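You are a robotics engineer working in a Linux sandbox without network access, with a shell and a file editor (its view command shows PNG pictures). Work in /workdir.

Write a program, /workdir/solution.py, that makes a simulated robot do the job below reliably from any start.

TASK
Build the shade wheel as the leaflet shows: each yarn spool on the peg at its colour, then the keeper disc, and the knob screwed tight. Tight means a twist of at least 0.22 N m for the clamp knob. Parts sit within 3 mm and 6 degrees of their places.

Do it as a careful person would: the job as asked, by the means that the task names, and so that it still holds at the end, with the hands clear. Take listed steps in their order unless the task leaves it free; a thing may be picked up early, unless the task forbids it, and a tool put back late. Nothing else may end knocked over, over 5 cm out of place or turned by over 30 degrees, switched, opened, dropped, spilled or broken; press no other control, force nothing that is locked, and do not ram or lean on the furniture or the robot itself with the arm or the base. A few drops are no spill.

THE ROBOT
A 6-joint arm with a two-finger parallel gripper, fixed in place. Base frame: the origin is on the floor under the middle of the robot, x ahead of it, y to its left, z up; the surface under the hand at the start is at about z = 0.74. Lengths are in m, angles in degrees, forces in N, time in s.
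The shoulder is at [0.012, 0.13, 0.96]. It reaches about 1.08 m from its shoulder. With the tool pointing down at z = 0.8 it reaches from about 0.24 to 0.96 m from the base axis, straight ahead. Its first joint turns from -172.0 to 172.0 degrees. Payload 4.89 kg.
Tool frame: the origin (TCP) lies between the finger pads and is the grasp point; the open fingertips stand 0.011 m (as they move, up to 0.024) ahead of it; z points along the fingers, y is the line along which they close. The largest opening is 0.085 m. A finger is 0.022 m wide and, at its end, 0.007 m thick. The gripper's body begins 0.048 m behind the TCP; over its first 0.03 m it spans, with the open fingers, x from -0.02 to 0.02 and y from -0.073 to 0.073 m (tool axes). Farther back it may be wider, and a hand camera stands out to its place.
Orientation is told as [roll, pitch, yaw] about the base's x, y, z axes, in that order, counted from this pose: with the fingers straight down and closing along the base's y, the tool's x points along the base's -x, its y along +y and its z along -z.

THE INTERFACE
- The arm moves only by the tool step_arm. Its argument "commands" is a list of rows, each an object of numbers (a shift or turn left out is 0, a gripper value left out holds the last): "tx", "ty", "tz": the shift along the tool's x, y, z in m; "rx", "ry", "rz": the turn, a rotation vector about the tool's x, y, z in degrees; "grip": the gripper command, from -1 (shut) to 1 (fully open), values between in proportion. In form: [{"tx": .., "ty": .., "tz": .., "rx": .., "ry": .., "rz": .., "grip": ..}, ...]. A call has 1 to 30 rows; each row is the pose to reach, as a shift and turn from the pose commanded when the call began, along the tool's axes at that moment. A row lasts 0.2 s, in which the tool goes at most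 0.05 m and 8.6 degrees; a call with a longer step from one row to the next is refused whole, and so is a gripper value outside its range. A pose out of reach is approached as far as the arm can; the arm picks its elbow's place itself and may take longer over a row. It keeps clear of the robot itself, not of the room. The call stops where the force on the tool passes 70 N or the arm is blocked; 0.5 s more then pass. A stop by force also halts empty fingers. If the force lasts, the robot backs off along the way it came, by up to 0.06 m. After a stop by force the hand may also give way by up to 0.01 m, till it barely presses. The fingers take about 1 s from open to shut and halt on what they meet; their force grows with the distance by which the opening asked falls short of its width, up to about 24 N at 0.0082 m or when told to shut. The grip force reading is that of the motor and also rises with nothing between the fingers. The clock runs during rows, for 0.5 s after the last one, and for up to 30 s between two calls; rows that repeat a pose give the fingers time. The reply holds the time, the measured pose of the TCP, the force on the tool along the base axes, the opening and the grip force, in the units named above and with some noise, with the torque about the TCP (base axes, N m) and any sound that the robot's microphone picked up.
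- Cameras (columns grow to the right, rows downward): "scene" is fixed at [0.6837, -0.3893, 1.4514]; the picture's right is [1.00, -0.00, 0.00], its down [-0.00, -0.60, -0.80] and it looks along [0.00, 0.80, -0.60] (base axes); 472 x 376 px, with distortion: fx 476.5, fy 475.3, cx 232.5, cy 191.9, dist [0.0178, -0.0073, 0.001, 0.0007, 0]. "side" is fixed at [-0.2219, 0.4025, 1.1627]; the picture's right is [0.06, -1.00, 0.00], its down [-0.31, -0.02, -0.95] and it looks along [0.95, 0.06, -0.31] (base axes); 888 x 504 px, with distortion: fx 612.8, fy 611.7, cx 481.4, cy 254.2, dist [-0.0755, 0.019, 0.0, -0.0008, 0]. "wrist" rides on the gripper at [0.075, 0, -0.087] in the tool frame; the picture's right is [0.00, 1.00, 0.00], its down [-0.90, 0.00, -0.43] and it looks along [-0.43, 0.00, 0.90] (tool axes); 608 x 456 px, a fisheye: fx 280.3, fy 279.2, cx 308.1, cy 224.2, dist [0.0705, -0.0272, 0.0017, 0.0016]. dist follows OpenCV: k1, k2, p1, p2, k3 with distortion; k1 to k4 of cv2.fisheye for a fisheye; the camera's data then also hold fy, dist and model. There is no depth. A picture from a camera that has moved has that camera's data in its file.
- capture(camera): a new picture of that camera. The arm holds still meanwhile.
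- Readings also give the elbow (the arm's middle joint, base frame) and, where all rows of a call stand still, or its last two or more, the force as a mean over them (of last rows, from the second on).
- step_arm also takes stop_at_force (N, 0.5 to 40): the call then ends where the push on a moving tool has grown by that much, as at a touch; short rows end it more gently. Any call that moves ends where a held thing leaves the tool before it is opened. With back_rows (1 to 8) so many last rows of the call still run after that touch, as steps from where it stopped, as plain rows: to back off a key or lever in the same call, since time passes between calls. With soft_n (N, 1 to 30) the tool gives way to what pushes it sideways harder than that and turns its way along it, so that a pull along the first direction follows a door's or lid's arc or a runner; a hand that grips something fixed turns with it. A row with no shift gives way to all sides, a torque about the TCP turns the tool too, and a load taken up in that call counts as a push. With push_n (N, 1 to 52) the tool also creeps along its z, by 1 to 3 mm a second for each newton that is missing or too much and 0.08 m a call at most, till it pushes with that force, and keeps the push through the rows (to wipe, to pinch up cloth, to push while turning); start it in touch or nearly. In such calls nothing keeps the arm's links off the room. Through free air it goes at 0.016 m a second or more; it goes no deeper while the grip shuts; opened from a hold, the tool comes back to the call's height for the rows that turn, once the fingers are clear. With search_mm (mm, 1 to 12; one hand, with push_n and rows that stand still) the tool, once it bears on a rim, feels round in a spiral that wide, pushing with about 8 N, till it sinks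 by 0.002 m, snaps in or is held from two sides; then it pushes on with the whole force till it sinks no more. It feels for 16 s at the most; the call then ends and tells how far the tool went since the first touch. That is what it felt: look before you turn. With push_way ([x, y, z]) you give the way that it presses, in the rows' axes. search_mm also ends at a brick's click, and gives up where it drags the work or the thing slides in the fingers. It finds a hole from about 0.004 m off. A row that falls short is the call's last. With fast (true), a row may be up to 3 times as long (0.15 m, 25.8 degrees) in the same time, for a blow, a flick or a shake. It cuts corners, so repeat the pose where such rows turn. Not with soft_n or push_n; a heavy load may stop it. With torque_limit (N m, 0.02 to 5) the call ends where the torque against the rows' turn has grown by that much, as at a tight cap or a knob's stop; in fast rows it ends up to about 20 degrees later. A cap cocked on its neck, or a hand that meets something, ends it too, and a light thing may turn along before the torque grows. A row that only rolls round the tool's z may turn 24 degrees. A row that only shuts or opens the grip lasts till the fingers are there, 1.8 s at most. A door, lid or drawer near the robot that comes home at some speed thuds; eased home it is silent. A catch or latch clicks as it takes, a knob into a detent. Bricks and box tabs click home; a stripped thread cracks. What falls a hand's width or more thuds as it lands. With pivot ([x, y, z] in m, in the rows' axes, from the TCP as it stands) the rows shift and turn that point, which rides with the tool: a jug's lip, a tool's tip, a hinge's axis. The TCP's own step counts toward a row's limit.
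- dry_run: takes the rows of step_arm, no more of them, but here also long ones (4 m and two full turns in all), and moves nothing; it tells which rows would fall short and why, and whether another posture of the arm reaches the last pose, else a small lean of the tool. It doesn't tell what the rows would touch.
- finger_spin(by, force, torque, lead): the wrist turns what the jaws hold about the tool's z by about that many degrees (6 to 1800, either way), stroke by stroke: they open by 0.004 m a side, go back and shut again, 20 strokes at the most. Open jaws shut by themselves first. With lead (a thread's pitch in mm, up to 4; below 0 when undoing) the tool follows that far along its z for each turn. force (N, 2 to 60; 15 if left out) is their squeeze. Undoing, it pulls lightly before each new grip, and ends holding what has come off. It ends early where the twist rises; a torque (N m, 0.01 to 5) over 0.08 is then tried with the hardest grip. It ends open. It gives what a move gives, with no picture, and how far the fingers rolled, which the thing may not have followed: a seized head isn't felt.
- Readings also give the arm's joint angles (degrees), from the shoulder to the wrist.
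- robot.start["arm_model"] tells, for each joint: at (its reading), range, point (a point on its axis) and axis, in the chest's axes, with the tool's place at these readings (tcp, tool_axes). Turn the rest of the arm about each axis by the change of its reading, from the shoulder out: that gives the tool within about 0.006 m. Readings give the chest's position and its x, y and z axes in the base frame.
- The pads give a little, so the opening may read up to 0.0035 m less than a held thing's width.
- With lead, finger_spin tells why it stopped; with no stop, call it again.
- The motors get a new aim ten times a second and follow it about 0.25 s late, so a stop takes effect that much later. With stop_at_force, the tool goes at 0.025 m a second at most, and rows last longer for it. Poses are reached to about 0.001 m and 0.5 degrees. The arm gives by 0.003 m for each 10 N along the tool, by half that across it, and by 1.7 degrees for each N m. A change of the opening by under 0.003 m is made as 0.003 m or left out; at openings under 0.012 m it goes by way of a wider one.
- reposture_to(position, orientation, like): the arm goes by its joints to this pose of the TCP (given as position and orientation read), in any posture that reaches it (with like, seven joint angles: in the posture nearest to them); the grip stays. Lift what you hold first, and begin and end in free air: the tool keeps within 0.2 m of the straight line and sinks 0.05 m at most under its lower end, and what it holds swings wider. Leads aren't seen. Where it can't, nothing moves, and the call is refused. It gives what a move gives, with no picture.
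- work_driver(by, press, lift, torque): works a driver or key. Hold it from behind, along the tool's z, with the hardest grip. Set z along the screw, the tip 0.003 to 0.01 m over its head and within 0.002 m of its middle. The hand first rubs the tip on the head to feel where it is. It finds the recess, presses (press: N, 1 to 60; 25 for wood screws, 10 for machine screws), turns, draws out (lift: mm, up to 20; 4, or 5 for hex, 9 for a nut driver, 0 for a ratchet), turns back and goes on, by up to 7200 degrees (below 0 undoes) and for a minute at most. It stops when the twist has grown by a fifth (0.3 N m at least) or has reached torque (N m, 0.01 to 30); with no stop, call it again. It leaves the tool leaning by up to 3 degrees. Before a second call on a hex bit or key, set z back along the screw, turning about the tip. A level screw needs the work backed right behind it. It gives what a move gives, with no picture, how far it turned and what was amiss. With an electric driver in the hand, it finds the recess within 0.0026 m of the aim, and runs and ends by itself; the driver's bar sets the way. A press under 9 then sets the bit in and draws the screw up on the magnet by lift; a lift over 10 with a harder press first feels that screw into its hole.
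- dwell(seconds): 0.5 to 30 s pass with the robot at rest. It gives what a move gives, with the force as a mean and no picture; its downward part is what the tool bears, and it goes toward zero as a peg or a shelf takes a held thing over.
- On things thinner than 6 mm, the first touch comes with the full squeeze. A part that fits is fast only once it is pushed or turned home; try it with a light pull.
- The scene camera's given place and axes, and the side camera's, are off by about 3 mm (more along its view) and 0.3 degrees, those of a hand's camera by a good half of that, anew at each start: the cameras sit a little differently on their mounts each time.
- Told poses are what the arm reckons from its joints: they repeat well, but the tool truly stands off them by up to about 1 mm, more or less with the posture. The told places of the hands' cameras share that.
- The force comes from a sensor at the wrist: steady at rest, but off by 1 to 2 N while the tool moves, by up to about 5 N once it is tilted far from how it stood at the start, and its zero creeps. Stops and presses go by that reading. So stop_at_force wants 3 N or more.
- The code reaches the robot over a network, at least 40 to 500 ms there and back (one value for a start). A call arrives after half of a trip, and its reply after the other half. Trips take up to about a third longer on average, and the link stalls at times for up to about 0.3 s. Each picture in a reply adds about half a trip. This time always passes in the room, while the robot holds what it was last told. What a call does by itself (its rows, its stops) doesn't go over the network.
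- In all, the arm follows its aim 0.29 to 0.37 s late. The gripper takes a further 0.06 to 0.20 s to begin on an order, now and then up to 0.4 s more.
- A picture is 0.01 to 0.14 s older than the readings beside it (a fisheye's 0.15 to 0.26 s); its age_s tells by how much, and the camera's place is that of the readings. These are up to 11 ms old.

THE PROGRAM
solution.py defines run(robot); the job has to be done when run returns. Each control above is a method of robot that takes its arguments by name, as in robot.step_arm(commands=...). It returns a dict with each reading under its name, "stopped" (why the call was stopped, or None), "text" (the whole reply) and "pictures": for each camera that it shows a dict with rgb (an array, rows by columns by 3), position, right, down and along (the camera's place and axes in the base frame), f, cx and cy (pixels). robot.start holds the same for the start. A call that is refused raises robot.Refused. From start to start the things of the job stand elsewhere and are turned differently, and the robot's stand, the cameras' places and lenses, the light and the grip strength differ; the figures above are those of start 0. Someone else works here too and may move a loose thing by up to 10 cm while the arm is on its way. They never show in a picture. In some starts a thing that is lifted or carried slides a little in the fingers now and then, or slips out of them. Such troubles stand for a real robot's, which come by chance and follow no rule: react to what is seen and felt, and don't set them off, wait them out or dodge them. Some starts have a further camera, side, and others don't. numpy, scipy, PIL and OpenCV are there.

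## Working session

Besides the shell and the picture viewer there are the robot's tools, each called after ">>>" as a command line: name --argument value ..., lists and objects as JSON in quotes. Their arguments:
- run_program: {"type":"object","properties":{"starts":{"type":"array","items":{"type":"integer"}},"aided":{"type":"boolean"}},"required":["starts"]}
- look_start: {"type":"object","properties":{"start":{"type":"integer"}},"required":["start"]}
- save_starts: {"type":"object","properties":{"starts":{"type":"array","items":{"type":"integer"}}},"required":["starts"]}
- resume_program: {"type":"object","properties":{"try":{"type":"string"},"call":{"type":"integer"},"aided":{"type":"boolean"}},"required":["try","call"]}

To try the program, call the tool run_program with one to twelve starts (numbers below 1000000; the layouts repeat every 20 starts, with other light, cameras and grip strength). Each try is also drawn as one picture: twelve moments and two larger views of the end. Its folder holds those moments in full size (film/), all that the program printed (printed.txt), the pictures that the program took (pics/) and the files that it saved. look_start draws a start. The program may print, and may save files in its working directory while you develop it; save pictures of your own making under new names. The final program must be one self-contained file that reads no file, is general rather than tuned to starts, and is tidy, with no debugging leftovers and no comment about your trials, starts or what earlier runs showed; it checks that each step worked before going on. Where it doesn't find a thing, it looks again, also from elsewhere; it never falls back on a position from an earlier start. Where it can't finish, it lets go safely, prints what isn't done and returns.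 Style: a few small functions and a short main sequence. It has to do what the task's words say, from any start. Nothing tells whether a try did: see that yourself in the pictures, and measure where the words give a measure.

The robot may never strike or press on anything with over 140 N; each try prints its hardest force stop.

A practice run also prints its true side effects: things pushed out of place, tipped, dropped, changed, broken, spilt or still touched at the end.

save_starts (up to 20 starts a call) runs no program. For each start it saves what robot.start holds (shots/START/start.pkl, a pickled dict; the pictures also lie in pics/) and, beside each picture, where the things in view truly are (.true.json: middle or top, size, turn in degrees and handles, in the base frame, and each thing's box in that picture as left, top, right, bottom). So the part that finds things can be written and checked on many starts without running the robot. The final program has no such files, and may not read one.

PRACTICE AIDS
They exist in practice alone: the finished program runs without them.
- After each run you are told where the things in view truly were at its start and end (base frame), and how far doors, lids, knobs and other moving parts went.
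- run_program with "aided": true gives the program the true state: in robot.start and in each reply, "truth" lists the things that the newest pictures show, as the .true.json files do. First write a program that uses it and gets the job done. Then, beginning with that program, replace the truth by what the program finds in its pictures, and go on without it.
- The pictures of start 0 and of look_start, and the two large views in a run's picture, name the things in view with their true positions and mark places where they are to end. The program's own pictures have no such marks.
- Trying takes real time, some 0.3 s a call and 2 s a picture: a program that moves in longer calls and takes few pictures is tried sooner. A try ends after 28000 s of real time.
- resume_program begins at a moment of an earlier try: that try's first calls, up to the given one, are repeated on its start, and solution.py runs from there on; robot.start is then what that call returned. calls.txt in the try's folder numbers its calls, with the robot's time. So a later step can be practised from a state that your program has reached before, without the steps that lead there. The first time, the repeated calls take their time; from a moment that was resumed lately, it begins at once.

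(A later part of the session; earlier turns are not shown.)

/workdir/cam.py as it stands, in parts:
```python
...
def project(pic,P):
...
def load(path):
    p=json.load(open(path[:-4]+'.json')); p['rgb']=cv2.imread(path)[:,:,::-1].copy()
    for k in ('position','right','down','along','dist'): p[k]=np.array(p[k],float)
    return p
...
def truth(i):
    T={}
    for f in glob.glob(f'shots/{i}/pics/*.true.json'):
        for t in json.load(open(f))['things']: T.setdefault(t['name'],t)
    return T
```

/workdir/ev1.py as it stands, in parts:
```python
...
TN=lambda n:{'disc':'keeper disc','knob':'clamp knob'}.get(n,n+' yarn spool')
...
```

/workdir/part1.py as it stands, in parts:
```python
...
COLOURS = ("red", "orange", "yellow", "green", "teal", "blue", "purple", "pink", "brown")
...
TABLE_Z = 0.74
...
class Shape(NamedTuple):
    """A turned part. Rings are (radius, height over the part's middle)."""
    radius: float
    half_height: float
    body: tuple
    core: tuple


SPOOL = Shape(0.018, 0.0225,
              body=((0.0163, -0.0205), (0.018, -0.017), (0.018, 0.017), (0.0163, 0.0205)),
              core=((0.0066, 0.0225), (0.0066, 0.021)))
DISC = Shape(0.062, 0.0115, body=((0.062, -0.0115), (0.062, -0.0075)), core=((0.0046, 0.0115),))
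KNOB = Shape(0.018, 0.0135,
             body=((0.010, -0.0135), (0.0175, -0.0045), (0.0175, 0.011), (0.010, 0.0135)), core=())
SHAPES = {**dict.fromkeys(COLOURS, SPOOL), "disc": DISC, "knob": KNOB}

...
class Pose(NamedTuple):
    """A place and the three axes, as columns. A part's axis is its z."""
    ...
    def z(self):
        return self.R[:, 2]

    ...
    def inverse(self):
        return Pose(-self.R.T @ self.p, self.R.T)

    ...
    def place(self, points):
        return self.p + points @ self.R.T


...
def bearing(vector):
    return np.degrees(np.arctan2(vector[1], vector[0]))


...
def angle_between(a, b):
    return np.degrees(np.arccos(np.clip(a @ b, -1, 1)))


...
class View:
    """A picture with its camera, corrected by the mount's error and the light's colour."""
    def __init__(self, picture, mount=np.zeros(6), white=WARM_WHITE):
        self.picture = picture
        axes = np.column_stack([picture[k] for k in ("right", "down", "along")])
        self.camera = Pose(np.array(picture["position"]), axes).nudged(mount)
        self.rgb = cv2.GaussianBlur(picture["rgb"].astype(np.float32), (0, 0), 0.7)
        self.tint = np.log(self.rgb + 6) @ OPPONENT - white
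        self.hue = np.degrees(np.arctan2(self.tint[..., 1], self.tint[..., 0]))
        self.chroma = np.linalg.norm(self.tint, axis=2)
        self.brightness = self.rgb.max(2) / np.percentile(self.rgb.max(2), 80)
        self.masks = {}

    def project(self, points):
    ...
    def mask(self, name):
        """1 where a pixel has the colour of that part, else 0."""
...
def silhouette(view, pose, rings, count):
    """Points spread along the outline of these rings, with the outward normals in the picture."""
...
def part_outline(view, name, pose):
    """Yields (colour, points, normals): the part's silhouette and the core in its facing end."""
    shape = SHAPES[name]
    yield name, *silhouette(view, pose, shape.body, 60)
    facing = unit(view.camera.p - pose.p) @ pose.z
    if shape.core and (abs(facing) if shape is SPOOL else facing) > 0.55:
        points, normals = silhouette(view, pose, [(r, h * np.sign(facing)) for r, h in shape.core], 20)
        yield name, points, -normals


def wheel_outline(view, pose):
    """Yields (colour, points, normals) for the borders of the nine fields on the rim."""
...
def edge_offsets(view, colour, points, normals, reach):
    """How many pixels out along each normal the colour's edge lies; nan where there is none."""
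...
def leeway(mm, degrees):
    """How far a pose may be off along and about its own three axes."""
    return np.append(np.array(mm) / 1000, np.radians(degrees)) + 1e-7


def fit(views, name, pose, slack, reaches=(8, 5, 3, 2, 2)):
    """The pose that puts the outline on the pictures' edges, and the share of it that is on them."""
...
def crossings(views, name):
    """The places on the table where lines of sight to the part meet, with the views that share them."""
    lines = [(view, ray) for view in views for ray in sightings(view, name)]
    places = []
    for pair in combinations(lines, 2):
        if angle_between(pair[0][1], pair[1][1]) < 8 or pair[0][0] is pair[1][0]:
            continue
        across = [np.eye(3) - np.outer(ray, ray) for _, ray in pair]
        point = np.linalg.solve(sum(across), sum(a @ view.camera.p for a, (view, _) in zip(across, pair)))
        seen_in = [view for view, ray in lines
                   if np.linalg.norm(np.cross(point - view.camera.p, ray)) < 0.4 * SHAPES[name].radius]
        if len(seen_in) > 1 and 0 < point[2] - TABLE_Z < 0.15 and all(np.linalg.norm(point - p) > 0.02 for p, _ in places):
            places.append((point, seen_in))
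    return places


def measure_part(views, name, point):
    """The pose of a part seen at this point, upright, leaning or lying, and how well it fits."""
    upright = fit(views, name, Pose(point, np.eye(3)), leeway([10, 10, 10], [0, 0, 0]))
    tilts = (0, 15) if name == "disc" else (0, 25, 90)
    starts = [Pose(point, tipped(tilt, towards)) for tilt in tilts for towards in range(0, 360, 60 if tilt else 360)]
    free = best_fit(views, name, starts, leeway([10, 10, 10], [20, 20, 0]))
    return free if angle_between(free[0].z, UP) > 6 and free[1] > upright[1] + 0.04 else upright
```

```bash
cd /workdir && cat solution.py && cat ev1.py && cat armlib.py && cat cam.py
```

```text
import numpy as np, cv2, pickle
from scipy.spatial.transform import Rotation as Rot
R0=np.diag([-1.,1,-1])
def rot(yaw=0,pitch=0,roll=0): return Rot.from_euler('xyz',[roll,pitch,yaw],degrees=True).as_matrix()@R0
class Arm:
    def __init__(s,robot):
        s.r=robot; s.last=robot.start; s.sync()
    def sync(s):
        s.p=np.array(s.last['position']); o=s.last['orientation']; s.R=rot(o[2],o[1],o[0])
    def move(s,p,R=None,grip=None,step=0.045,**kw):
        R=s.R if R is None else R
        p=np.array(p,float)
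        while True:
            d=s.R.T@(p-s.p); w=Rot.from_matrix(s.R.T@R).as_rotvec(degrees=True)
            n=max(1,int(np.ceil(max(np.linalg.norm(d)/step,np.linalg.norm(w)/8))))
            m=min(n,30)
            rows=[]
            for i in range(1,m+1):
                row=dict(zip(('tx','ty','tz','rx','ry','rz'),map(float,np.r_[d,w]*i/n)))
                if grip is not None: row['grip']=grip
                rows.append(row)
            s.last=s.r.step_arm(commands=rows,**kw)
            s.p=s.p+s.R@d*m/n; s.R=s.R@Rot.from_rotvec(w*m/n,degrees=True).as_matrix()
            if s.last['stopped']: s.sync(); break
            if m==n: break
        return s.last
def run(robot):
    a=Arm(robot); out=[]
    T={t['name']:t for t in robot.start['truth']}
    def shot(name):
        r=robot.dwell(seconds=0.5)
        c=robot.capture(camera='wrist'); r.pop('truth',None); out.append((name,c['pictures']['wrist'],r,c['truth'])); a.last=r; a.sync()
        T.update({t['name']:t for t in c['truth']})
    up=lambda p,z: np.array([p[0],p[1],z])
    az=lambda p: np.degrees(np.arctan2(p[1],p[0]-0.06))
    d=lambda y: np.array([np.cos(np.radians(y)),np.sin(np.radians(y)),0])
    W=np.array(T['wheel base']['centre'])*[1,1,0]; wy=T['wheel base']['yaw']; y0=az(W)
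    a.move(up(W,1.08)-0.03*d(y0),rot(y0)); shot('survey')
    for yaw,z in ((y0-80,0.91),(y0,0.91),(y0+80,0.91)):
        a.move(up(W,z),rot(yaw)); shot('calib')
    for k,c in enumerate('red orange yellow green teal blue purple pink brown disc knob'.split()):
        t=T[{'disc':'keeper disc','knob':'clamp knob'}.get(c,c+' yarn spool')]
        S=np.array(t['centre']); y=az(S); back=max(0.04,np.hypot(S[0]-0.06,S[1])-0.9)
        for s in (-1,1):
            a.move(up(S,0.91)-back*d(y)+0.055*s*d(y+90),rot(y,-10),grip=0.4); shot(c+'_view')
        far=np.hypot(S[0]-0.06,S[1])>0.885
        R=rot(y,-12 if far else 0); a.move(up(S,0.91)-0.03*far*d(y),R); a.move(S-0.065*R[:,2],R); shot(c+'_pre')
        if t['tilt'] or far:
            a.move(up(S,0.91)-0.03*far*d(y),R); continue
        a.move(up(S,0.778 if k>8 else S[2]+0.0135),stop_at_force=10); a.move(a.p,grip=-1); a.move(up(S,0.92))
        ang=wy-90+40*k; P=W+(k<9)*0.07*d(ang)
        yaw=(ang-y0)%180-90+y0 if k<9 else y0
        a.move(up(P,0.92),rot(yaw)); a.move(up(P,0.853 if k<9 else 0.893)); shot(c+'_hover')
        if k==10: break
        r=a.move(up(P,0.806 if k<9 else 0.846),step=0.005,stop_at_force=6)
        if r['position'][2]>(0.815 if k<9 else 0.856):
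            r=a.last=robot.step_arm(commands=[{}]*3,push_n=10,search_mm=5); a.sync(); print('search',c)
        a.move(a.p,grip=0.1); a.move(up(a.p,0.92),rot(yaw))
        if k%3==0: shot(c+'_after')
    pickle.dump(out,open('explore.pkl','wb'))
import sys,time,pickle; from part1 import *
from cam import truth
TN=lambda n:{'disc':'keeper disc','knob':'clamp knob'}.get(n,n+' yarn spool')
if __name__=='__main__':
  for i in range(20):
    s=pickle.load(open(f'shots/{i}/start.pkl','rb')); T=truth(i); t=time.time()
    vs=[View(s['pictures']['scene'])]
    w=spot_wheel(vs); t1=time.time()
    L=find_leaflet(vs,w); mid=L.place(np.array([0,0,0.15]))
    print(i,((w.p-T['wheel base']['centre'])*1000).round()[:2],round((bearing(w.R[:,0])-T['wheel base']['yaw']+90+180)%360-180),'leaflet',mid.round(3),round(bearing(L.z)),round(t1-t,1),round(time.time()-t1,1))
  CAL={}
  for st in (0,4,5,6,7,10,15,17):
    D=pickle.load(open(f'runs/007_start{st}/explore.pkl','rb')); T=truth(st)
    w=spot_wheel([View(D[0][1])]); white=face_white(D[2][1],w)
    m,w=calibrate([d[1] for d in D[:4]],w,white); CAL[st]=(m,w,white)
    sup=[fit([View(d[1],m,white)],'wheel',w,leeway([5,5,0],[0,0,3])) for d in D[:4]]
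    print(st,((w.p-T['wheel base']['centre'])*1000).round(1)[:2],w.p[2].round(4),(m[:3]*1e3).round(1),np.degrees(m[3:]).round(2),white.round(2),[(np.round((p.p-w.p)*1e3,2)[:2].tolist(),round(float(s),2)) for p,s in sup])
  pickle.dump(CAL,open('cal.pkl','wb'))
import numpy as np, cv2, pickle
from scipy.spatial.transform import Rotation as Rot
R0=np.diag([-1.,1,-1])
def rot(yaw=0,pitch=0,roll=0): return Rot.from_euler('xyz',[roll,pitch,yaw],degrees=True).as_matrix()@R0
class Arm:
    def __init__(s,robot):
        s.r=robot; s.last=robot.start; s.sync()
    def sync(s):
        s.p=np.array(s.last['position']); o=s.last['orientation']; s.R=rot(o[2],o[1],o[0])
    def move(s,p,R=None,grip=None,step=0.045,**kw):
        R=s.R if R is None else R
        p=np.array(p,float)
        while True:
            d=s.R.T@(p-s.p); w=Rot.from_matrix(s.R.T@R).as_rotvec(degrees=True)
            n=max(1,int(np.ceil(max(np.linalg.norm(d)/step,np.linalg.norm(w)/8))))
            m=min(n,30)
            rows=[]
            for i in range(1,m+1):
                row=dict(zip(('tx','ty','tz','rx','ry','rz'),map(float,np.r_[d,w]*i/n)))
                if grip is not None: row['grip']=grip
                rows.append(row)
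            s.last=s.r.step_arm(commands=rows,**kw)
            s.p=s.p+s.R@d*m/n; s.R=s.R@Rot.from_rotvec(w*m/n,degrees=True).as_matrix()
            if s.last['stopped']: s.sync(); break
            if m==n: break
        return s.last
import numpy as np, cv2, json, pickle, glob
def project(pic,P):
    P=np.asarray(P,float)
    q=(P-np.asarray(pic['position']))@np.array([pic['right'],pic['down'],pic['along']]).T
    x,y,z=q[...,0],q[...,1],q[...,2]; k=pic['dist']
    if pic['model']=='fisheye':
        r=np.hypot(x,y)+1e-12; t=np.arctan2(r,z); t2=t*t
        s=t*(1+t2*(k[0]+t2*(k[1]+t2*(k[2]+t2*k[3]))))/r
        a,b=x*s,y*s
    else:
        x=x/z;y=y/z;r2=x*x+y*y; s=1+r2*(k[0]+r2*(k[1]+r2*k[4]))
        a=x*s+2*k[2]*x*y+k[3]*(r2+2*x*x); b=y*s+k[2]*(r2+2*y*y)+2*k[3]*x*y
    return np.stack([pic['f']*a+pic['cx'],pic['fy']*b+pic['cy']],-1)
def rays(pic,uv):
    uv=np.asarray(uv,float); K=np.array([[pic['f'],0,pic['cx']],[0,pic['fy'],pic['cy']],[0,0,1]])
    if pic['model']=='fisheye': n=cv2.fisheye.undistortPoints(uv.reshape(-1,1,2),K,np.array(pic['dist'],float))
    else: n=cv2.undistortPoints(uv.reshape(-1,1,2),K,np.array(pic['dist'],float))
    n=n.reshape(-1,2); d=np.c_[n,np.ones(len(n))]@np.array([pic['right'],pic['down'],pic['along']])
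    return (d/np.linalg.norm(d,axis=1,keepdims=True)).reshape(uv.shape[:-1]+(3,))
def load(path):
    p=json.load(open(path[:-4]+'.json')); p['rgb']=cv2.imread(path)[:,:,::-1].copy()
    for k in ('position','right','down','along','dist'): p[k]=np.array(p[k],float)
    return p
def plane_view(pic,o,a,b,ha,hb,res):
    s=np.arange(-ha,ha,res); t=np.arange(-hb,hb,res)
    P=np.asarray(o)+s[None,:,None]*np.asarray(a)+t[:,None,None]*np.asarray(b)
    uv=project(pic,P).astype(np.float32)
    return cv2.remap(pic['rgb'],uv[...,0],uv[...,1],cv2.INTER_CUBIC)
def tri(pics,uvs):
    A=np.zeros((3,3));b=np.zeros(3)
    for p,uv in zip(pics,uvs):
        d=rays(p,np.array([uv],float))[0]; M=np.eye(3)-np.outer(d,d); A+=M;b+=M@p['position']
    X=np.linalg.solve(A,b)
    return X,[np.round(project(p,X)-uv,1) for p,uv in zip(pics,uvs)]
def truth(i):
    T={}
    for f in glob.glob(f'shots/{i}/pics/*.true.json'):
        for t in json.load(open(f))['things']: T.setdefault(t['name'],t)
    return T
```

View /workdir/start0/pics/000_scene.png

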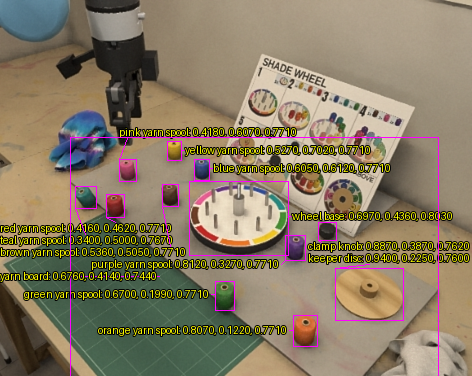

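```bash
cd /workdir && python -c "
import pickle
from cam import truth
T=truth(0)
for k,v in T.items(): print(k,{a:b for a,b in v.items() if a not in('name','box')})
D=pickle.load(open('runs/007_start0/explore.pkl','rb'))
print([d[0] for d in D])
print(D[5][2])
print({k:v for k,v in D[5][1].items() if k!='rgb'})
"; nproc; free -g
```

```text
wheel base {'centre': [0.697, 0.436, 0.803], 'size': [0.22, 0.22, 0.108], 'yaw': -45.0, 'tilt': 0, 'foot_top_z': [0.749, 0.857]}
red yarn spool {'centre': [0.416, 0.462, 0.771], 'size': [0.036, 0.036, 0.045], 'yaw': 166.0, 'tilt': 0, 'foot_top_z': [0.749, 0.794]}
orange yarn spool {'centre': [0.807, 0.122, 0.771], 'size': [0.036, 0.036, 0.045], 'yaw': 145.0, 'tilt': 0, 'foot_top_z': [0.749, 0.794]}
yellow yarn spool {'centre': [0.527, 0.702, 0.771], 'size': [0.036, 0.036, 0.045], 'yaw': 0.0, 'tilt': 0, 'foot_top_z': [0.749, 0.794]}
green yarn spool {'centre': [0.67, 0.199, 0.771], 'size': [0.036, 0.036, 0.045], 'yaw': -90.0, 'tilt': 0, 'foot_top_z': [0.749, 0.794]}
teal yarn spool {'centre': [0.34, 0.5, 0.767], 'size': [0.036, 0.036, 0.045], 'yaw': 60.0, 'tilt': 18, 'foot_top_z': [0.739, 0.795]}
blue yarn spool {'centre': [0.605, 0.612, 0.771], 'size': [0.036, 0.036, 0.045], 'yaw': 135.0, 'tilt': 0, 'foot_top_z': [0.749, 0.794]}
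purple yarn spool {'centre': [0.812, 0.327, 0.771], 'size': [0.036, 0.036, 0.045], 'yaw': 57.0, 'tilt': 0, 'foot_top_z': [0.749, 0.794]}
pink yarn spool {'centre': [0.418, 0.607, 0.771], 'size': [0.036, 0.036, 0.045], 'yaw': -12.0, 'tilt': 0, 'foot_top_z': [0.749, 0.794]}
brown yarn spool {'centre': [0.536, 0.505, 0.771], 'size': [0.036, 0.036, 0.045], 'yaw': -103.0, 'tilt': 0, 'foot_top_z': [0.749, 0.794]}
keeper disc {'centre': [0.94, 0.225, 0.76], 'size': [0.124, 0.124, 0.023], 'yaw': -47.0, 'tilt': 0, 'foot_top_z': [0.749, 0.772]}
clamp knob {'centre': [0.887, 0.387, 0.762], 'size': [0.036, 0.036, 0.027], 'yaw': 108.0, 'tilt': 0, 'foot_top_z': [0.749, 0.776]}
yarn board {'centre': [0.676, 0.414, 0.744], 'size': [0.82, 0.32, 0.009], 'yaw': -45.0, 'tilt': 0, 'foot_top_z': [0.74, 0.749]}
['survey', 'calib', 'calib', 'calib', 'red_view', 'red_view', 'red_pre', 'red_hover', 'red_after', 'orange_view', 'orange_view', 'orange_pre', 'orange_hover', 'yellow_view', 'yellow_view', 'yellow_pre', 'yellow_hover', 'green_view', 'green_view', 'green_pre', 'green_hover', 'green_after', 'teal_view', 'teal_view', 'teal_pre', 'blue_view', 'blue_view', 'blue_pre', 'blue_hover', 'purple_view', 'purple_view', 'purple_pre', 'purple_hover', 'purple_after', 'pink_view', 'pink_view', 'pink_pre', 'pink_hover', 'brown_view', 'brown_view', 'brown_pre', 'brown_hover', 'disc_view', 'disc_view', 'disc_pre', 'knob_view', 'knob_view', 'knob_pre']
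{'stopped': None, 'text': 'clock: 22.6\nposition: [0.3479, 0.4639, 0.9097]\norientation: [0.1, -9.9, 52.3]\nft_force: [0.1, -1.0, 1.0]\nmean force: [0.03, -1.13, 0.93]\nmoment: [0.1, 0.02, -0.01]\ngrip_width: 0.0592\ngrip_force: 0.2\njoint angles: [43.2, 11.2, 0.0, 117.7, 138.6, 88.4, -9.0]\nelbow: [0.1149, 0.0609, 1.377]\nchest position: [-0.0001, 0.0, 0.9601]\nchest axes: [[1.0, 0.0, 0.0], [0.0, 1.0, 0.0], [0.0, 0.0, 1.0]]', 'clock': 22.6, 'position': [0.3479, 0.4639, 0.9097], 'orientation': [0.1, -9.9, 52.3], 'ft_force': [0.1, -1.0, 1.0], 'mean force': [0.03, -1.13, 0.93], 'moment': [0.1, 0.02, -0.01], 'grip_width': 0.0592, 'grip_force': 0.2, 'joint angles': [43.2, 11.2, 0.0, 117.7, 138.6, 88.4, -9.0], 'elbow': [0.1149, 0.0609, 1.377], 'chest position': [-0.0001, 0.0, 0.9601], 'chest axes': [[1.0, 0.0, 0.0], [0.0, 1.0, 0.0], [0.0, 0.0, 1.0]], 'pictures': {}}
{'position': array([0.293 , 0.3935, 0.9836]), 'right': array([-0.7913,  0.6114,  0.0009]), 'down': array([0.4985, 0.6444, 0.5797]), 'along': array([ 0.3539,  0.4592, -0.8148]), 'f': 280.3, 'cx': 308.1, 'cy': 224.2, 'fy': 279.2, 'dist': array([ 0.0705, -0.0272,  0.0017,  0.0016]), 'model': 'fisheye', 'age_s': 0.232}
2
               total        used        free      shared  buff/cache   available
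Mem:               3           0           3           0           0           3
Swap:              0           0           0
```

```bash
cd /workdir && cat > ev2.py <<'E'
import sys,time,pickle; from part1 import *
from cam import truth
from ev1 import TN
CAL=pickle.load(open('cal.pkl','rb'))
for st in map(int,sys.argv[1:]):
    D=pickle.load(open(f'runs/007_start{st}/explore.pkl','rb')); m,w,white=CAL[st]
    T=truth(st)
    for name in (*COLOURS,'disc','knob'):
        ds=[d for d in D if d[0]==name+'_view']; vs=[View(d[1],m,white) for d in ds]
        for d in ds: T.update({t['name']:t for t in d[3]})
        t=T[TN(name)]; t0=time.time()
        out=[]
        for p,seen in crossings(vs,name):
            pose,sup=measure_part(seen,name,p)
            out.append(f"[x {((p-t['centre'])*1e3).round().astype(int)} fit {((pose.p-t['centre'])*1e3).round(1)} t{angle_between(pose.z,UP):.0f} s{sup:.2f}]")
        print(st,name,t['tilt'],*out,f'{time.time()-t0:.1f}s')
E
python ev2.py 0 4 6 7 17
```

```text
0 red 0 [x [0 0 1] fit [-0.3 -0.7 -0.8] t0 s0.96] 0.3s
0 orange 0 [x [-1  0  2] fit [-0.8  0.1 -0.5] t0 s0.93] 0.3s
0 yellow 0 [x [ 0 -1  2] fit [-0.6 -0.9 -0.7] t0 s0.78] 0.2s
0 green 0 [x [-2  0  3] fit [-1.2  0.1  0.2] t0 s0.96] 0.2s
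0 teal 19 [x [-2 -3  7] fit [-0.8 -0.9  0.3] t19 s0.92] 0.2s
0 blue 0 [x [-1 -1  3] fit [-1.2 -0.6 -0.3] t0 s1.00] 0.2s
0 purple 0 [x [-1 -1  3] fit [-1.2 -0.9  0.2] t0 s0.95] 0.2s
0 pink 0 [x [-1  0  2] fit [-0.7 -0.5 -0.7] t0 s0.85] 0.2s
0 brown 0 [x [-1 -1  4] fit [-0.7 -0.8 -0.2] t0 s1.00] 0.3s
0 disc 0 0.0s
0 knob 0 [x [-1  0  0] fit [-1.5 -0.7 -1.3] t0 s0.99] [x [-100  210   47] fit [-97.6 215.6  38.4] t40 s0.47] [x [-57 203  91] fit [-47.3 239.   70.3] t33 s0.31] 0.5s
4 red 0 [x [0 1 2] fit [ 0.2  1.  -1.3] t0 s0.92] 0.2s
4 orange 0 [x [1 0 1] fit [ 0.4  0.3 -1.5] t0 s0.82] 0.2s
4 yellow 0 [x [0 1 2] fit [-0.3  0.8 -1.1] t0 s0.80] 0.2s
4 green 0 [x [-1  0  2] fit [-0.2  0.5 -0.5] t0 s0.94] 0.2s
4 teal 0 [x [0 0 3] fit [ 0.3  0.7 -0.4] t0 s0.93] 0.2s
4 blue 0 [x [0 0 3] fit [-0.2  0.6 -0.8] t0 s0.99] 0.2s
4 purple 0 [x [0 1 2] fit [ 0.   0.8 -0.4] t0 s0.99] 0.2s
4 pink 0 [x [0 0 2] fit [ 0.   0.5 -1.1] t0 s0.84] 0.2s
4 brown 0 [x [0 1 2] fit [ 0.2  0.8 -0.8] t0 s0.98] 0.2s
4 disc 0 [x [ -1   0 -19] fit [ 0.9  0.4 -0.4] t0 s0.79] 0.2s
4 knob 0 [x [ 1  1 -1] fit [-0.3  0.7 -1.9] t0 s0.97] [x [-97 216  46] fit [-95.8 225.2  36.8] t100 s0.49] 0.3s
6 red 0 [x [1 1 4] fit [1.  0.7 0.7] t0 s0.93] 0.2s
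6 orange 0 [x [1 0 3] fit [ 1.2 -0.1  0.8] t0 s0.96] 0.2s
6 yellow 90 [x [4 4 2] fit [ 1.   1.6 -0.8] t89 s0.78] 0.2s
6 green 0 [x [1 1 4] fit [1.3 0.9 0.8] t0 s0.97] 0.2s
6 teal 0 [x [1 1 4] fit [1.  0.9 0.8] t0 s0.98] [x [-172  276   -1] fit [-173.5  282.4   -9.6] t69 s0.23] 0.4s
6 blue 0 [x [1 0 4] fit [0.6 0.5 1.1] t0 s1.00] 0.2s
6 purple 0 [x [1 1 4] fit [0.8 0.8 1. ] t0 s0.99] 0.2s
6 pink 0 [x [1 1 3] fit [1.2 0.5 0.1] t0 s0.85] 0.2s
6 brown 0 [x [1 1 4] fit [1.1 0.4 1.3] t0 s0.99] [x [394 -81   5] fit [418.3 -64.8  -0.9] t85 s0.30] 0.5s
6 disc 0 [x [  0   0 -17] fit [2.3 0.8 1.2] t0 s0.73] 0.2s
6 knob 0 [x [ 2  2 -1] fit [ 0.7  0.7 -0.7] t0 s0.92] [x [-37 252  47] fit [-37.2 254.4  41. ] t76 s0.53] 0.3s
7 red 0 [x [ 0 -1  6] fit [-0.5 -0.5  3.1] t0 s0.99] 0.2s
7 orange 0 [x [-1  0  6] fit [-0.8 -0.4  3.6] t0 s0.96] 0.2s
7 yellow 0 [x [0 0 5] fit [-0.5 -0.3  2.8] t0 s0.78] 0.2s
7 green 90 [x [2 3 6] fit [-0.3 -1.   2.6] t85 s0.76] 0.2s
7 teal 0 [x [ 0 -1  7] fit [-0.2 -0.7  3.7] t0 s0.95] 0.2s
7 blue 0 [x [ 0 -1  7] fit [-0.4 -0.5  3.3] t0 s0.99] 0.2s
7 purple 0 [x [-1 -1  6] fit [-0.8 -0.4  3.5] t0 s0.99] 0.2s
7 pink 0 [x [0 0 5] fit [-0.1  0.1  2.3] t0 s0.79] 0.2s
7 brown 0 [x [-1 -2  7] fit [-0.5 -1.4  3.9] t0 s1.00] 0.2s
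7 disc 0 [x [ -3  -1 -14] fit [ 0.2 -0.2  3.8] t0 s0.78] 0.2s
7 knob 0 [x [0 0 3] fit [-0.3 -1.   2.4] t0 s0.99] [x [-104  273   55] fit [-107.8  276.    52.8] t131 s0.42] [x [-59 276  93] fit [-68.  270.6  97.7] t27 s0.27] 0.5s
17 red 0 [x [0 0 2] fit [-0.2  0.2 -0.6] t0 s0.94] 0.2s
17 orange 0 [x [0 1 2] fit [ 0.2  0.5 -0.5] t0 s0.93] 0.2s
17 yellow 0 [x [1 1 2] fit [ 0.6  0.5 -1.1] t0 s0.80] 0.2s
17 green 0 [x [0 0 2] fit [-0.4 -0.  -0.4] t0 s0.89] 0.2s
17 teal 90 [x [4 4 0] fit [-0.1  0.5 -0.9] t90 s0.85] 0.2s
17 blue 0 [x [1 1 2] fit [ 0.4  0.6 -0.6] t0 s0.99] 0.2s
17 purple 0 [x [0 0 2] fit [-0.2  0.  -0.2] t0 s0.99] 0.2s
17 pink 0 [x [-1  1  2] fit [-0.5  0.9 -0.9] t0 s0.79] 0.2s
17 brown 0 [x [0 1 2] fit [ 0.1  0.6 -0.7] t0 s0.97] 0.2s
17 disc 0 [x [ -1   0 -19] fit [ 1.1  0.7 -0.3] t0 s0.76] 0.2s
17 knob 0 [x [0 1 0] fit [-0.5  0.4 -0.7] t0 s0.97] [x [-110  230   45] fit [-108.4  235.8   35.4] t53 s0.47] [x [-67 221  91] fit [-58.  257.4  71.3] t42 s0.28] 0.5s
```

```bash
cd /workdir && cat > dr.py <<'E'
import pickle; from part1 import *
def draw(view,name,pose,size=70,scale=4,mask=False):
    c=view.project(pose.p); 
    img=view.picture['rgb'].copy()
    if mask: img=(img*0.6+100*view.mask(name)[...,None]).astype(np.uint8)
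    M=np.array([[scale,0,(size-c[0])*scale],[0,scale,(size-c[1])*scale]])
    out=cv2.warpAffine(img,M,(2*size*scale,2*size*scale),flags=cv2.INTER_CUBIC)
    for col,pts,nrm in (wheel_outline(view,pose) if name=='wheel' else part_outline(view,name,pose)):
        off=edge_offsets(view,col,pts,nrm,2); px=view.project(pts)
        for p,n,o in zip(px,nrm,off):
            q=M@np.r_[p,1]; cv2.circle(out,tuple(np.round(q).astype(int)),1,(255,255,255) if abs(o)<1 else (255,0,0),-1)
    return out
def save(ims,cols,f):
    h=max(i.shape[0] for i in ims); w=max(i.shape[1] for i in ims)
    ims=[cv2.copyMakeBorder(i,0,h-i.shape[0],0,w-i.shape[1],0) for i in ims]
    ims+= [np.zeros_like(ims[0])]*(-len(ims)%cols)
    cv2.imwrite(f,np.vstack([np.hstack(ims[i:i+cols]) for i in range(0,len(ims),cols)])[:,:,::-1])
E
python - <<'E'
from dr import *
from cam import truth
from ev1 import TN
CAL=pickle.load(open('cal.pkl','rb'))
ims=[]
for st,name in ((0,'disc'),(6,'disc'),(0,'yellow'),(7,'pink')):
    D=pickle.load(open(f'runs/007_start{st}/explore.pkl','rb')); m,w,white=CAL[st]; T=truth(st)
    vs=[View(d[1],m,white) for d in D if d[0]==name+'_view']
    pose,s=measure_part(vs,name,np.array(T[TN(name)]['centre'])); print(s)
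    big=name=='disc'
    ims+=[draw(v,name,pose,100 if big else 50,2 if big else 4,mask=i) for i,v in enumerate(vs)]
save(ims,4,'v/a.png')
E
```

```text
0.73125
0.73125
0.78125
0.79375
```

View /workdir/v/a.png

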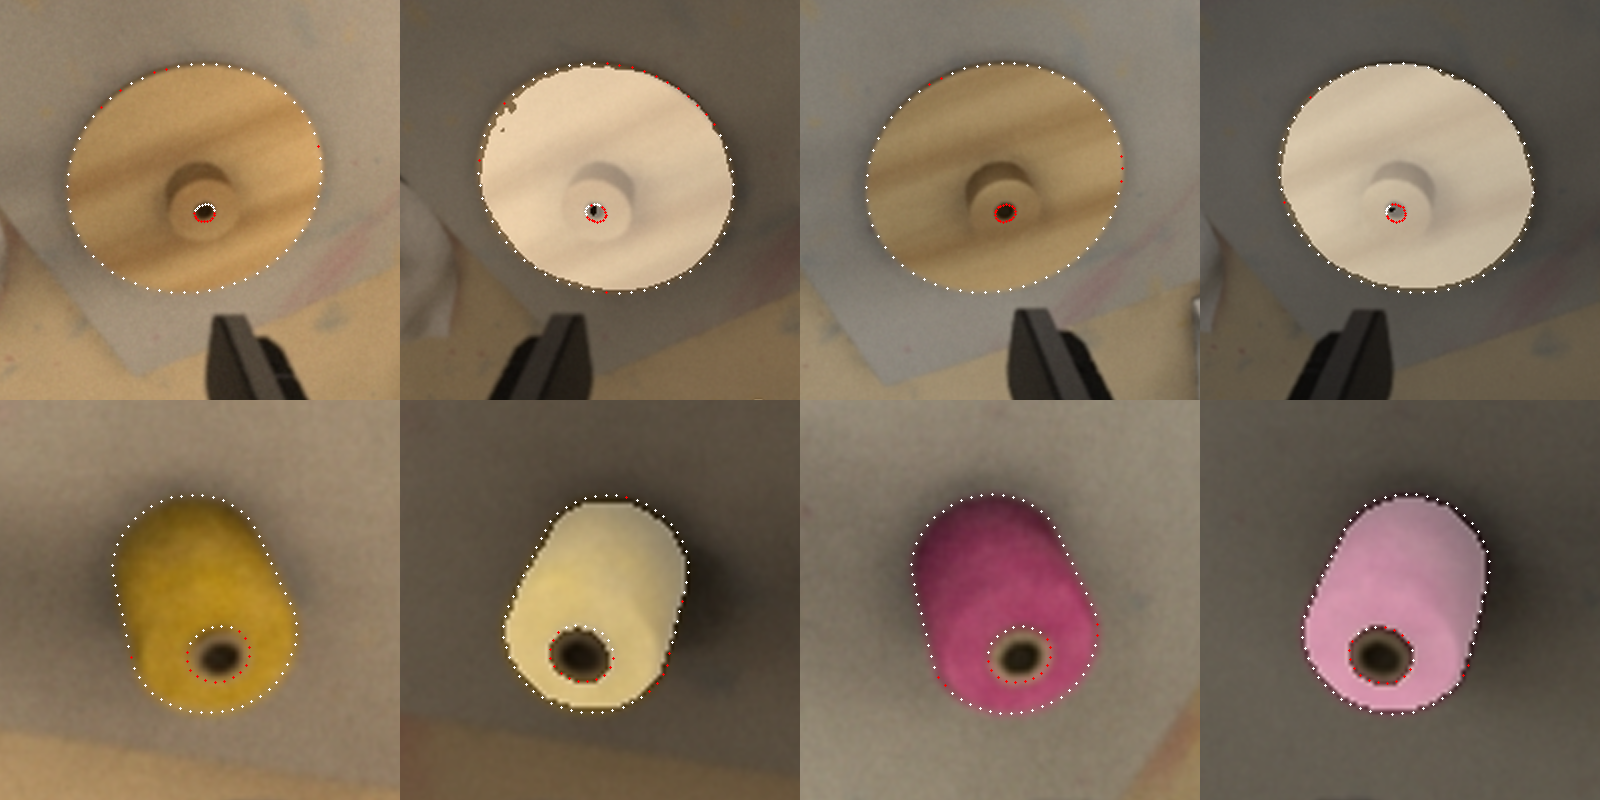

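```bash
cd /workdir && python - <<'E'
s=open('part1.py').read()
s=s.replace('''    body: tuple
    core: tuple
''','''    rings: tuple
''')
s=s.replace('''SPOOL = Shape(0.018, 0.0225,
              body=((0.0163, -0.0205), (0.018, -0.017), (0.018, 0.017), (0.0163, 0.0205)),
              core=((0.0066, 0.0225), (0.0066, 0.021)))
DISC = Shape(0.062, 0.0115, body=((0.062, -0.0115), (0.062, -0.0075)), core=((0.0046, 0.0115),))
KNOB = Shape(0.018, 0.0135,
             body=((0.010, -0.0135), (0.0175, -0.0045), (0.0175, 0.011), (0.010, 0.0135)), core=())
''','''SPOOL = Shape(0.018, 0.0225, ((0.0163, -0.0205), (0.018, -0.017), (0.018, 0.017), (0.0163, 0.0205)))
DISC = Shape(0.062, 0.0115, ((0.062, -0.0115), (0.062, -0.0075)))
KNOB = Shape(0.018, 0.0135, ((0.010, -0.0135), (0.0175, -0.0045), (0.0175, 0.011), (0.010, 0.0135)))
BORE_RADIUS = 0.0046
''')
s=s.replace('''        self.masks = {}
''','''        self.masks = {"bore": -np.log(self.brightness + 0.05)}
''')
s=s.replace('''    """Yields (colour, points, normals): the part's silhouette and the core in its facing end."""''','''    """Yields (colour, points, normals): the part's silhouette and the dark bore in its facing end."""''')
s=s.replace('''silhouette(view, pose, shape.body, 60)''','''silhouette(view, pose, shape.rings, 60)''')
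s=s.replace('''    if shape.core and (abs(facing) if shape is SPOOL else facing) > 0.55:
        points, normals = silhouette(view, pose, [(r, h * np.sign(facing)) for r, h in shape.core], 20)
        yield name, points, -normals
''','''    if shape is not KNOB and abs(facing) > 0.55:
        yield "bore", *silhouette(view, pose, [(BORE_RADIUS, shape.half_height * np.sign(facing))], 20)
''')
s=s.replace("0 < point[2] - TABLE_Z < 0.15","-0.4 * SHAPES[name].radius < point[2] - TABLE_Z < 0.15")
open('part1.py','w').write(s)
E
cat > ev3.py <<'E'
# residuals by place along the part, to tune the profiles
import sys,time,pickle; from dr import *
from cam import truth
from ev1 import TN
CAL=pickle.load(open('cal.pkl','rb'))
acc={}
for st in (0,4,5,6,15,17):
    D=pickle.load(open(f'runs/007_start{st}/explore.pkl','rb')); m,w,white=CAL[st]
    T=truth(st)
    for name in (*COLOURS,'disc','knob'):
        ds=[d for d in D if d[0] in(name+'_view',name+'_pre')]; vs=[View(d[1],m,white) for d in ds]
        for d in ds: T.update({t['name']:t for t in d[3]})
        t=T[TN(name)]
        pose,s=measure_part(vs,name,np.array(t['centre']))
        kind='spool' if name in COLOURS else name
        acc.setdefault((kind,'dz',0),[]).append((pose.p[2]-t['centre'][2]-(w.p[2]-0.773))*1e3)
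        acc.setdefault((kind,'sup',0),[]).append(s)
        for v in vs:
            for col,pts,nrm in part_outline(v,name,pose):
                off=edge_offsets(v,col,pts,nrm,3)*np.linalg.norm(pts-v.camera.p,axis=1)/280*1e3
                h=(pts-pose.p)@pose.z
                for a,b in zip(h,off): acc.setdefault((kind,'bore' if col=='bore' else 'body',round(a*1e3/3)*3),[]).append(b)
for k in sorted(acc): 
    a=np.array(acc[k]); print(k,len(a),np.nanmedian(a).round(2),np.nanstd(a).round(2),np.isnan(a).mean().round(2))
E
python ev3.py
```

```text
('disc', 'body', -12) 381 -0.66 0.54 0.0
('disc', 'body', -9) 318 0.11 0.38 0.05
('disc', 'body', -6) 381 0.06 0.43 0.03
('disc', 'bore', 12) 360 -0.23 0.55 0.0
('disc', 'dz', 0) 6 0.88 0.25 0.0
('disc', 'sup', 0) 6 0.79 0.02 0.0
('knob', 'body', -6) 223 -0.03 0.45 0.01
('knob', 'body', -3) 232 -0.05 0.43 0.02
('knob', 'body', 0) 30 0.0 0.43 0.0
('knob', 'body', 3) 20 0.01 0.56 0.05
('knob', 'body', 6) 28 0.04 0.4 0.07
('knob', 'body', 9) 36 0.06 0.28 0.06
('knob', 'body', 12) 511 -0.01 0.48 0.07
('knob', 'dz', 0) 6 -0.72 0.29 0.0
('knob', 'sup', 0) 6 0.9 0.04 0.0
('spool', 'body', -21) 611 -0.09 0.41 0.0
('spool', 'body', -18) 2579 -0.01 0.35 0.0
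('spool', 'body', -15) 191 -0.04 0.28 0.0
('spool', 'body', -12) 225 -0.03 0.26 0.0
('spool', 'body', -9) 196 -0.02 0.32 0.0
('spool', 'body', -6) 190 -0.03 0.32 0.0
('spool', 'body', -3) 267 -0.04 0.31 0.0
('spool', 'body', 0) 179 -0.04 0.27 0.0
('spool', 'body', 3) 241 -0.03 0.24 0.0
('spool', 'body', 6) 186 -0.02 0.31 0.0
('spool', 'body', 9) 251 -0.01 0.25 0.0
('spool', 'body', 12) 180 -0.03 0.48 0.0
('spool', 'body', 15) 195 -0.03 0.44 0.0
('spool', 'body', 18) 2054 0.13 0.45 0.0
('spool', 'body', 21) 2175 -0.12 0.26 0.01
('spool', 'bore', 21) 1472 -0.28 0.32 0.0
('spool', 'bore', 24) 1668 -0.27 0.32 0.0
('spool', 'dz', 0) 54 -0.3 0.25 0.0
('spool', 'sup', 0) 54 0.96 0.04 0.0
```

```bash
cd /workdir && sed -i 's/^BORE_RADIUS = 0.0046/BORE_RADIUS = 0.0043/; s/((0.062, -0.0115), (0.062, -0.0075))/((0.061, -0.0115), (0.062, -0.008))/' part1.py && cat > ev4.py <<'E'
# in-hand fits and wheel fits in the hover pictures
import sys,time,pickle; from dr import *
from cam import truth
from ev1 import TN
CAL=pickle.load(open('cal.pkl','rb'))
DOWN=np.diag([-1.,1,-1])
def tool(r): return Pose(np.array(r['position']),Rotation.from_euler('xyz',r['orientation'],degrees=True).as_matrix()@DOWN)
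ims=[]
for st in map(int,sys.argv[1:]):
    D=pickle.load(open(f'runs/007_start{st}/explore.pkl','rb')); m,w,white=CAL[st]
    for d in D:
        if not d[0].endswith('_hover'): continue
        name=d[0][:-6]; v=View(d[1],m,white); t=tool(d[2]); T={x['name']:x for x in d[3]}
        if TN(name) not in T or d[2]['grip_width']<0.02: continue
        off={'disc':0.0185,'knob':0.0155}.get(name,0.0135)
        start=t@Pose(np.array([0,0,off]),DOWN)
        pose,s=fit([v],name,start,leeway([3,0.5,4],[1,5,0]))
        rel=t.inverse()@pose; bottom=rel.place(np.array([0,0,-SHAPES[name].half_height]))
        wp,ws=fit([v],'wheel',w,leeway([5,5,0],[0,0,3]))
        print(st,name,'rel',(rel.p*1e3).round(1),'tilt',np.degrees(rel.z[:2]).round(1),'bot',(bottom*1e3).round(1)[:2],f's{s:.2f}','true',((t.inverse().place(np.array(T[TN(name)]['centre'])))*1e3).round(1),T[TN(name)]['tilt'],'| wheel',((wp.p-w.p)*1e3).round(1)[:2],round(bearing(wp.R[:,0])-bearing(w.R[:,0]),1),f's{ws:.2f}',d[2]['grip_width'])
        if name in('red','yellow','brown','disc','knob') and len(ims)<8: ims.append(draw(v,name,pose,200 if name=='disc' else 100,1 if name=='disc' else 2))
save(ims,4,'v/a.png')
E
python ev4.py 4 6 15
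```

```text
4 red rel [-0.6 -0.2 14.6] tilt [-0.6 -0.1] bot [-0.3 -0.2] s0.82 true [-0.8 -0.4 12.2] 0 | wheel [-0.1  0.2] 0.0 s0.64 0.0352
4 orange rel [ 0.2 -0.3 14.5] tilt [-0.6 -0.2] bot [ 0.4 -0.2] s0.80 true [ 0.6  0.  13. ] 0 | wheel [-0.2 -0.2] -0.0 s0.64 0.0361
4 yellow rel [-0.8  0.4 14.4] tilt [-0.6  0.3] bot [-0.6  0.2] s0.76 true [-0.2 -0.2 13.2] 0 | wheel [-0. -0.] -0.0 s0.63 0.0357
4 green rel [-0.9  0.2 14.8] tilt [-0.4 -0.3] bot [-0.8  0.4] s0.78 true [-0.3  0.1 13.3] 0 | wheel [ 0.5 -0.1] 0.0 s0.56 0.0347
4 teal rel [-1.   0.4 14.9] tilt [-0.4 -0.1] bot [-0.8  0.4] s0.80 true [-0.3 -0.2 13.7] 0 | wheel [ 0.3 -0.2] 0.0 s0.49 0.0357
4 blue rel [-0.6  0.  12. ] tilt [-0.1 -0. ] bot [-0.5  0. ] s0.74 true [ 0.4 -0.1 10.1] 0 | wheel [0.6 0.1] -0.0 s0.50 0.0347
4 purple rel [-0.7  0.2 14.6] tilt [-0.4 -0. ] bot [-0.5  0.2] s0.78 true [-0.1  0.1 12.5] 0 | wheel [0.4 0.3] -0.0 s0.42 0.0357
4 brown rel [-0.9  0.5 14.8] tilt [-0.2 -0.2] bot [-0.8  0.6] s0.76 true [-0.2  0.2 13. ] 0 | wheel [-0.2  0.3] -0.0 s0.41 0.0357
4 disc rel [ 0.5  0.4 17.7] tilt [ 0.8 -0.4] bot [0.3 0.5] s0.76 true [ 0.7 -0.1 17.2] 0 | wheel [0.2 0.3] 0.0 s0.44 0.0297
6 red rel [-1.5  0.3 13.7] tilt [-0.3  0.1] bot [-1.4  0.3] s0.86 true [-0.5  0.2 13.8] 0 | wheel [-0.1  0. ] -0.0 s0.65 0.0359
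6 orange rel [-1.6 -0.1 13.5] tilt [-0.4 -0.1] bot [-1.4 -0. ] s0.89 true [-0.7  0.1 13.9] 0 | wheel [-0.2 -0.1] -0.0 s0.66 0.0357
6 green rel [-1.5 -0.3 13.1] tilt [-0.5  0.3] bot [-1.3 -0.4] s0.79 true [-1.1 -0.1 12.8] 0 | wheel [-0.1 -0.1] 0.1 s0.56 0.0353
6 teal rel [-1.7 -0.1 13.6] tilt [-0.4  0.2] bot [-1.6 -0.2] s0.78 true [-1.2  0.3 13.4] 0 | wheel [-0.1  0.2] 0.0 s0.52 0.0357
6 blue rel [-1.6  0.3 14.3] tilt [-0.7  0. ] bot [-1.3  0.3] s0.85 true [-0.1 -0.4 14.1] 0 | wheel [ 0.5 -0. ] 0.0 s0.52 0.0353
6 purple rel [-1.4  0.  13.1] tilt [-0.6 -0.4] bot [-1.1  0.2] s0.89 true [-0.2  0.1 12.9] 0 | wheel [-0.1  0.4] -0.0 s0.46 0.0357
6 pink rel [-0.5 -0.5 12.9] tilt [-0.4  0. ] bot [-0.3 -0.5] s0.86 true [ 0.3 -0.1 12.9] 1 | wheel [0. 0.] -0.0 s0.49 0.0357
6 brown rel [-0.9 -0.6 13.3] tilt [-0.7 -0.1] bot [-0.6 -0.5] s0.75 true [ 0.5  0.1 13.5] 0 | wheel [-0.   0.2] 0.0 s0.49 0.0353
6 disc rel [-1.3 -0.1 15.8] tilt [ 0.7 -0.1] bot [-1.4 -0.1] s0.84 true [-0.7 -0.3 17.8] 0 | wheel [0.1 0.3] 0.1 s0.44 0.0296
6 knob rel [-0.3 -0.2 15.3] tilt [0.2 0. ] bot [-0.3 -0.3] s0.38 true [ 0.6 -0.2 15.1] 0 | wheel [0.4 0.2] 0.0 s0.56 0.0357
15 red rel [ 0.4  0.3 11.3] tilt [-0.2 -0.1] bot [0.4 0.3] s0.79 true [ 1.4 -0.2 12.5] 0 | wheel [-0.   0.2] -0.0 s0.68 0.0357
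15 orange rel [-1.   0.4 12.1] tilt [-0.4 -0.1] bot [-0.9  0.4] s0.72 true [-0.3 -0.2 12.9] 0 | wheel [-0.   0.2] 0.0 s0.66 0.0347
15 yellow rel [-1.4 -0.  11.7] tilt [-0.3 -0.1] bot [-1.3 -0. ] s0.75 true [-0.6  0.6 13.5] 0 | wheel [-0.1 -0.1] 0.0 s0.66 0.0352
15 green rel [-0.8 -0.4 12. ] tilt [-0.1 -0.1] bot [-0.7 -0.3] s0.74 true [-0.5  0.1 13.9] 0 | wheel [-0.1 -0.2] 0.0 s0.56 0.0357
15 teal rel [ 0.1  0.  11.8] tilt [-0.1 -0.4] bot [0.2 0.2] s0.81 true [ 0.1 -0.  13.1] 0 | wheel [ 0.1 -0.2] -0.0 s0.57 0.0352
15 blue rel [-0.8  0.2 11. ] tilt [-0.  -0.3] bot [-0.7  0.4] s0.81 true [-0.6 -0.5 12.7] 0 | wheel [ 0.4 -0.1] 0.0 s0.50 0.0361
15 purple rel [-1.2  0.2 11.7] tilt [-0.5 -0. ] bot [-1.   0.3] s0.80 true [ 0.1  0.5 12.7] 0 | wheel [0.7 0. ] -0.0 s0.40 0.0357
15 pink rel [-0.5 -0.2 11.4] tilt [-0.5 -0.1] bot [-0.3 -0.2] s0.75 true [-0.  -0.1 12.7] 1 | wheel [0.1 0.1] -0.0 s0.40 0.0357
15 brown rel [-0.7 -0.2 12.2] tilt [-0.2 -0.3] bot [-0.6 -0.1] s0.64 true [-0.3  0.1 13.4] 0 | wheel [-0.1  0.2] 0.0 s0.42 0.0361
15 disc rel [-0.6 -0.  15.3] tilt [0.5 0.1] bot [-0.7 -0. ] s0.79 true [ 0.1 -0.2 18.2] 0 | wheel [ 0.2 -0.1] 0.0 s0.42 0.0315
15 knob rel [-0.6 -0.1 14.7] tilt [ 2.6 -0. ] bot [-1.3 -0.1] s0.47 true [ 0.1  0.3 15.5] 1 | wheel [ 0.1 -0. ] 0.1 s0.48 0.0357
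```

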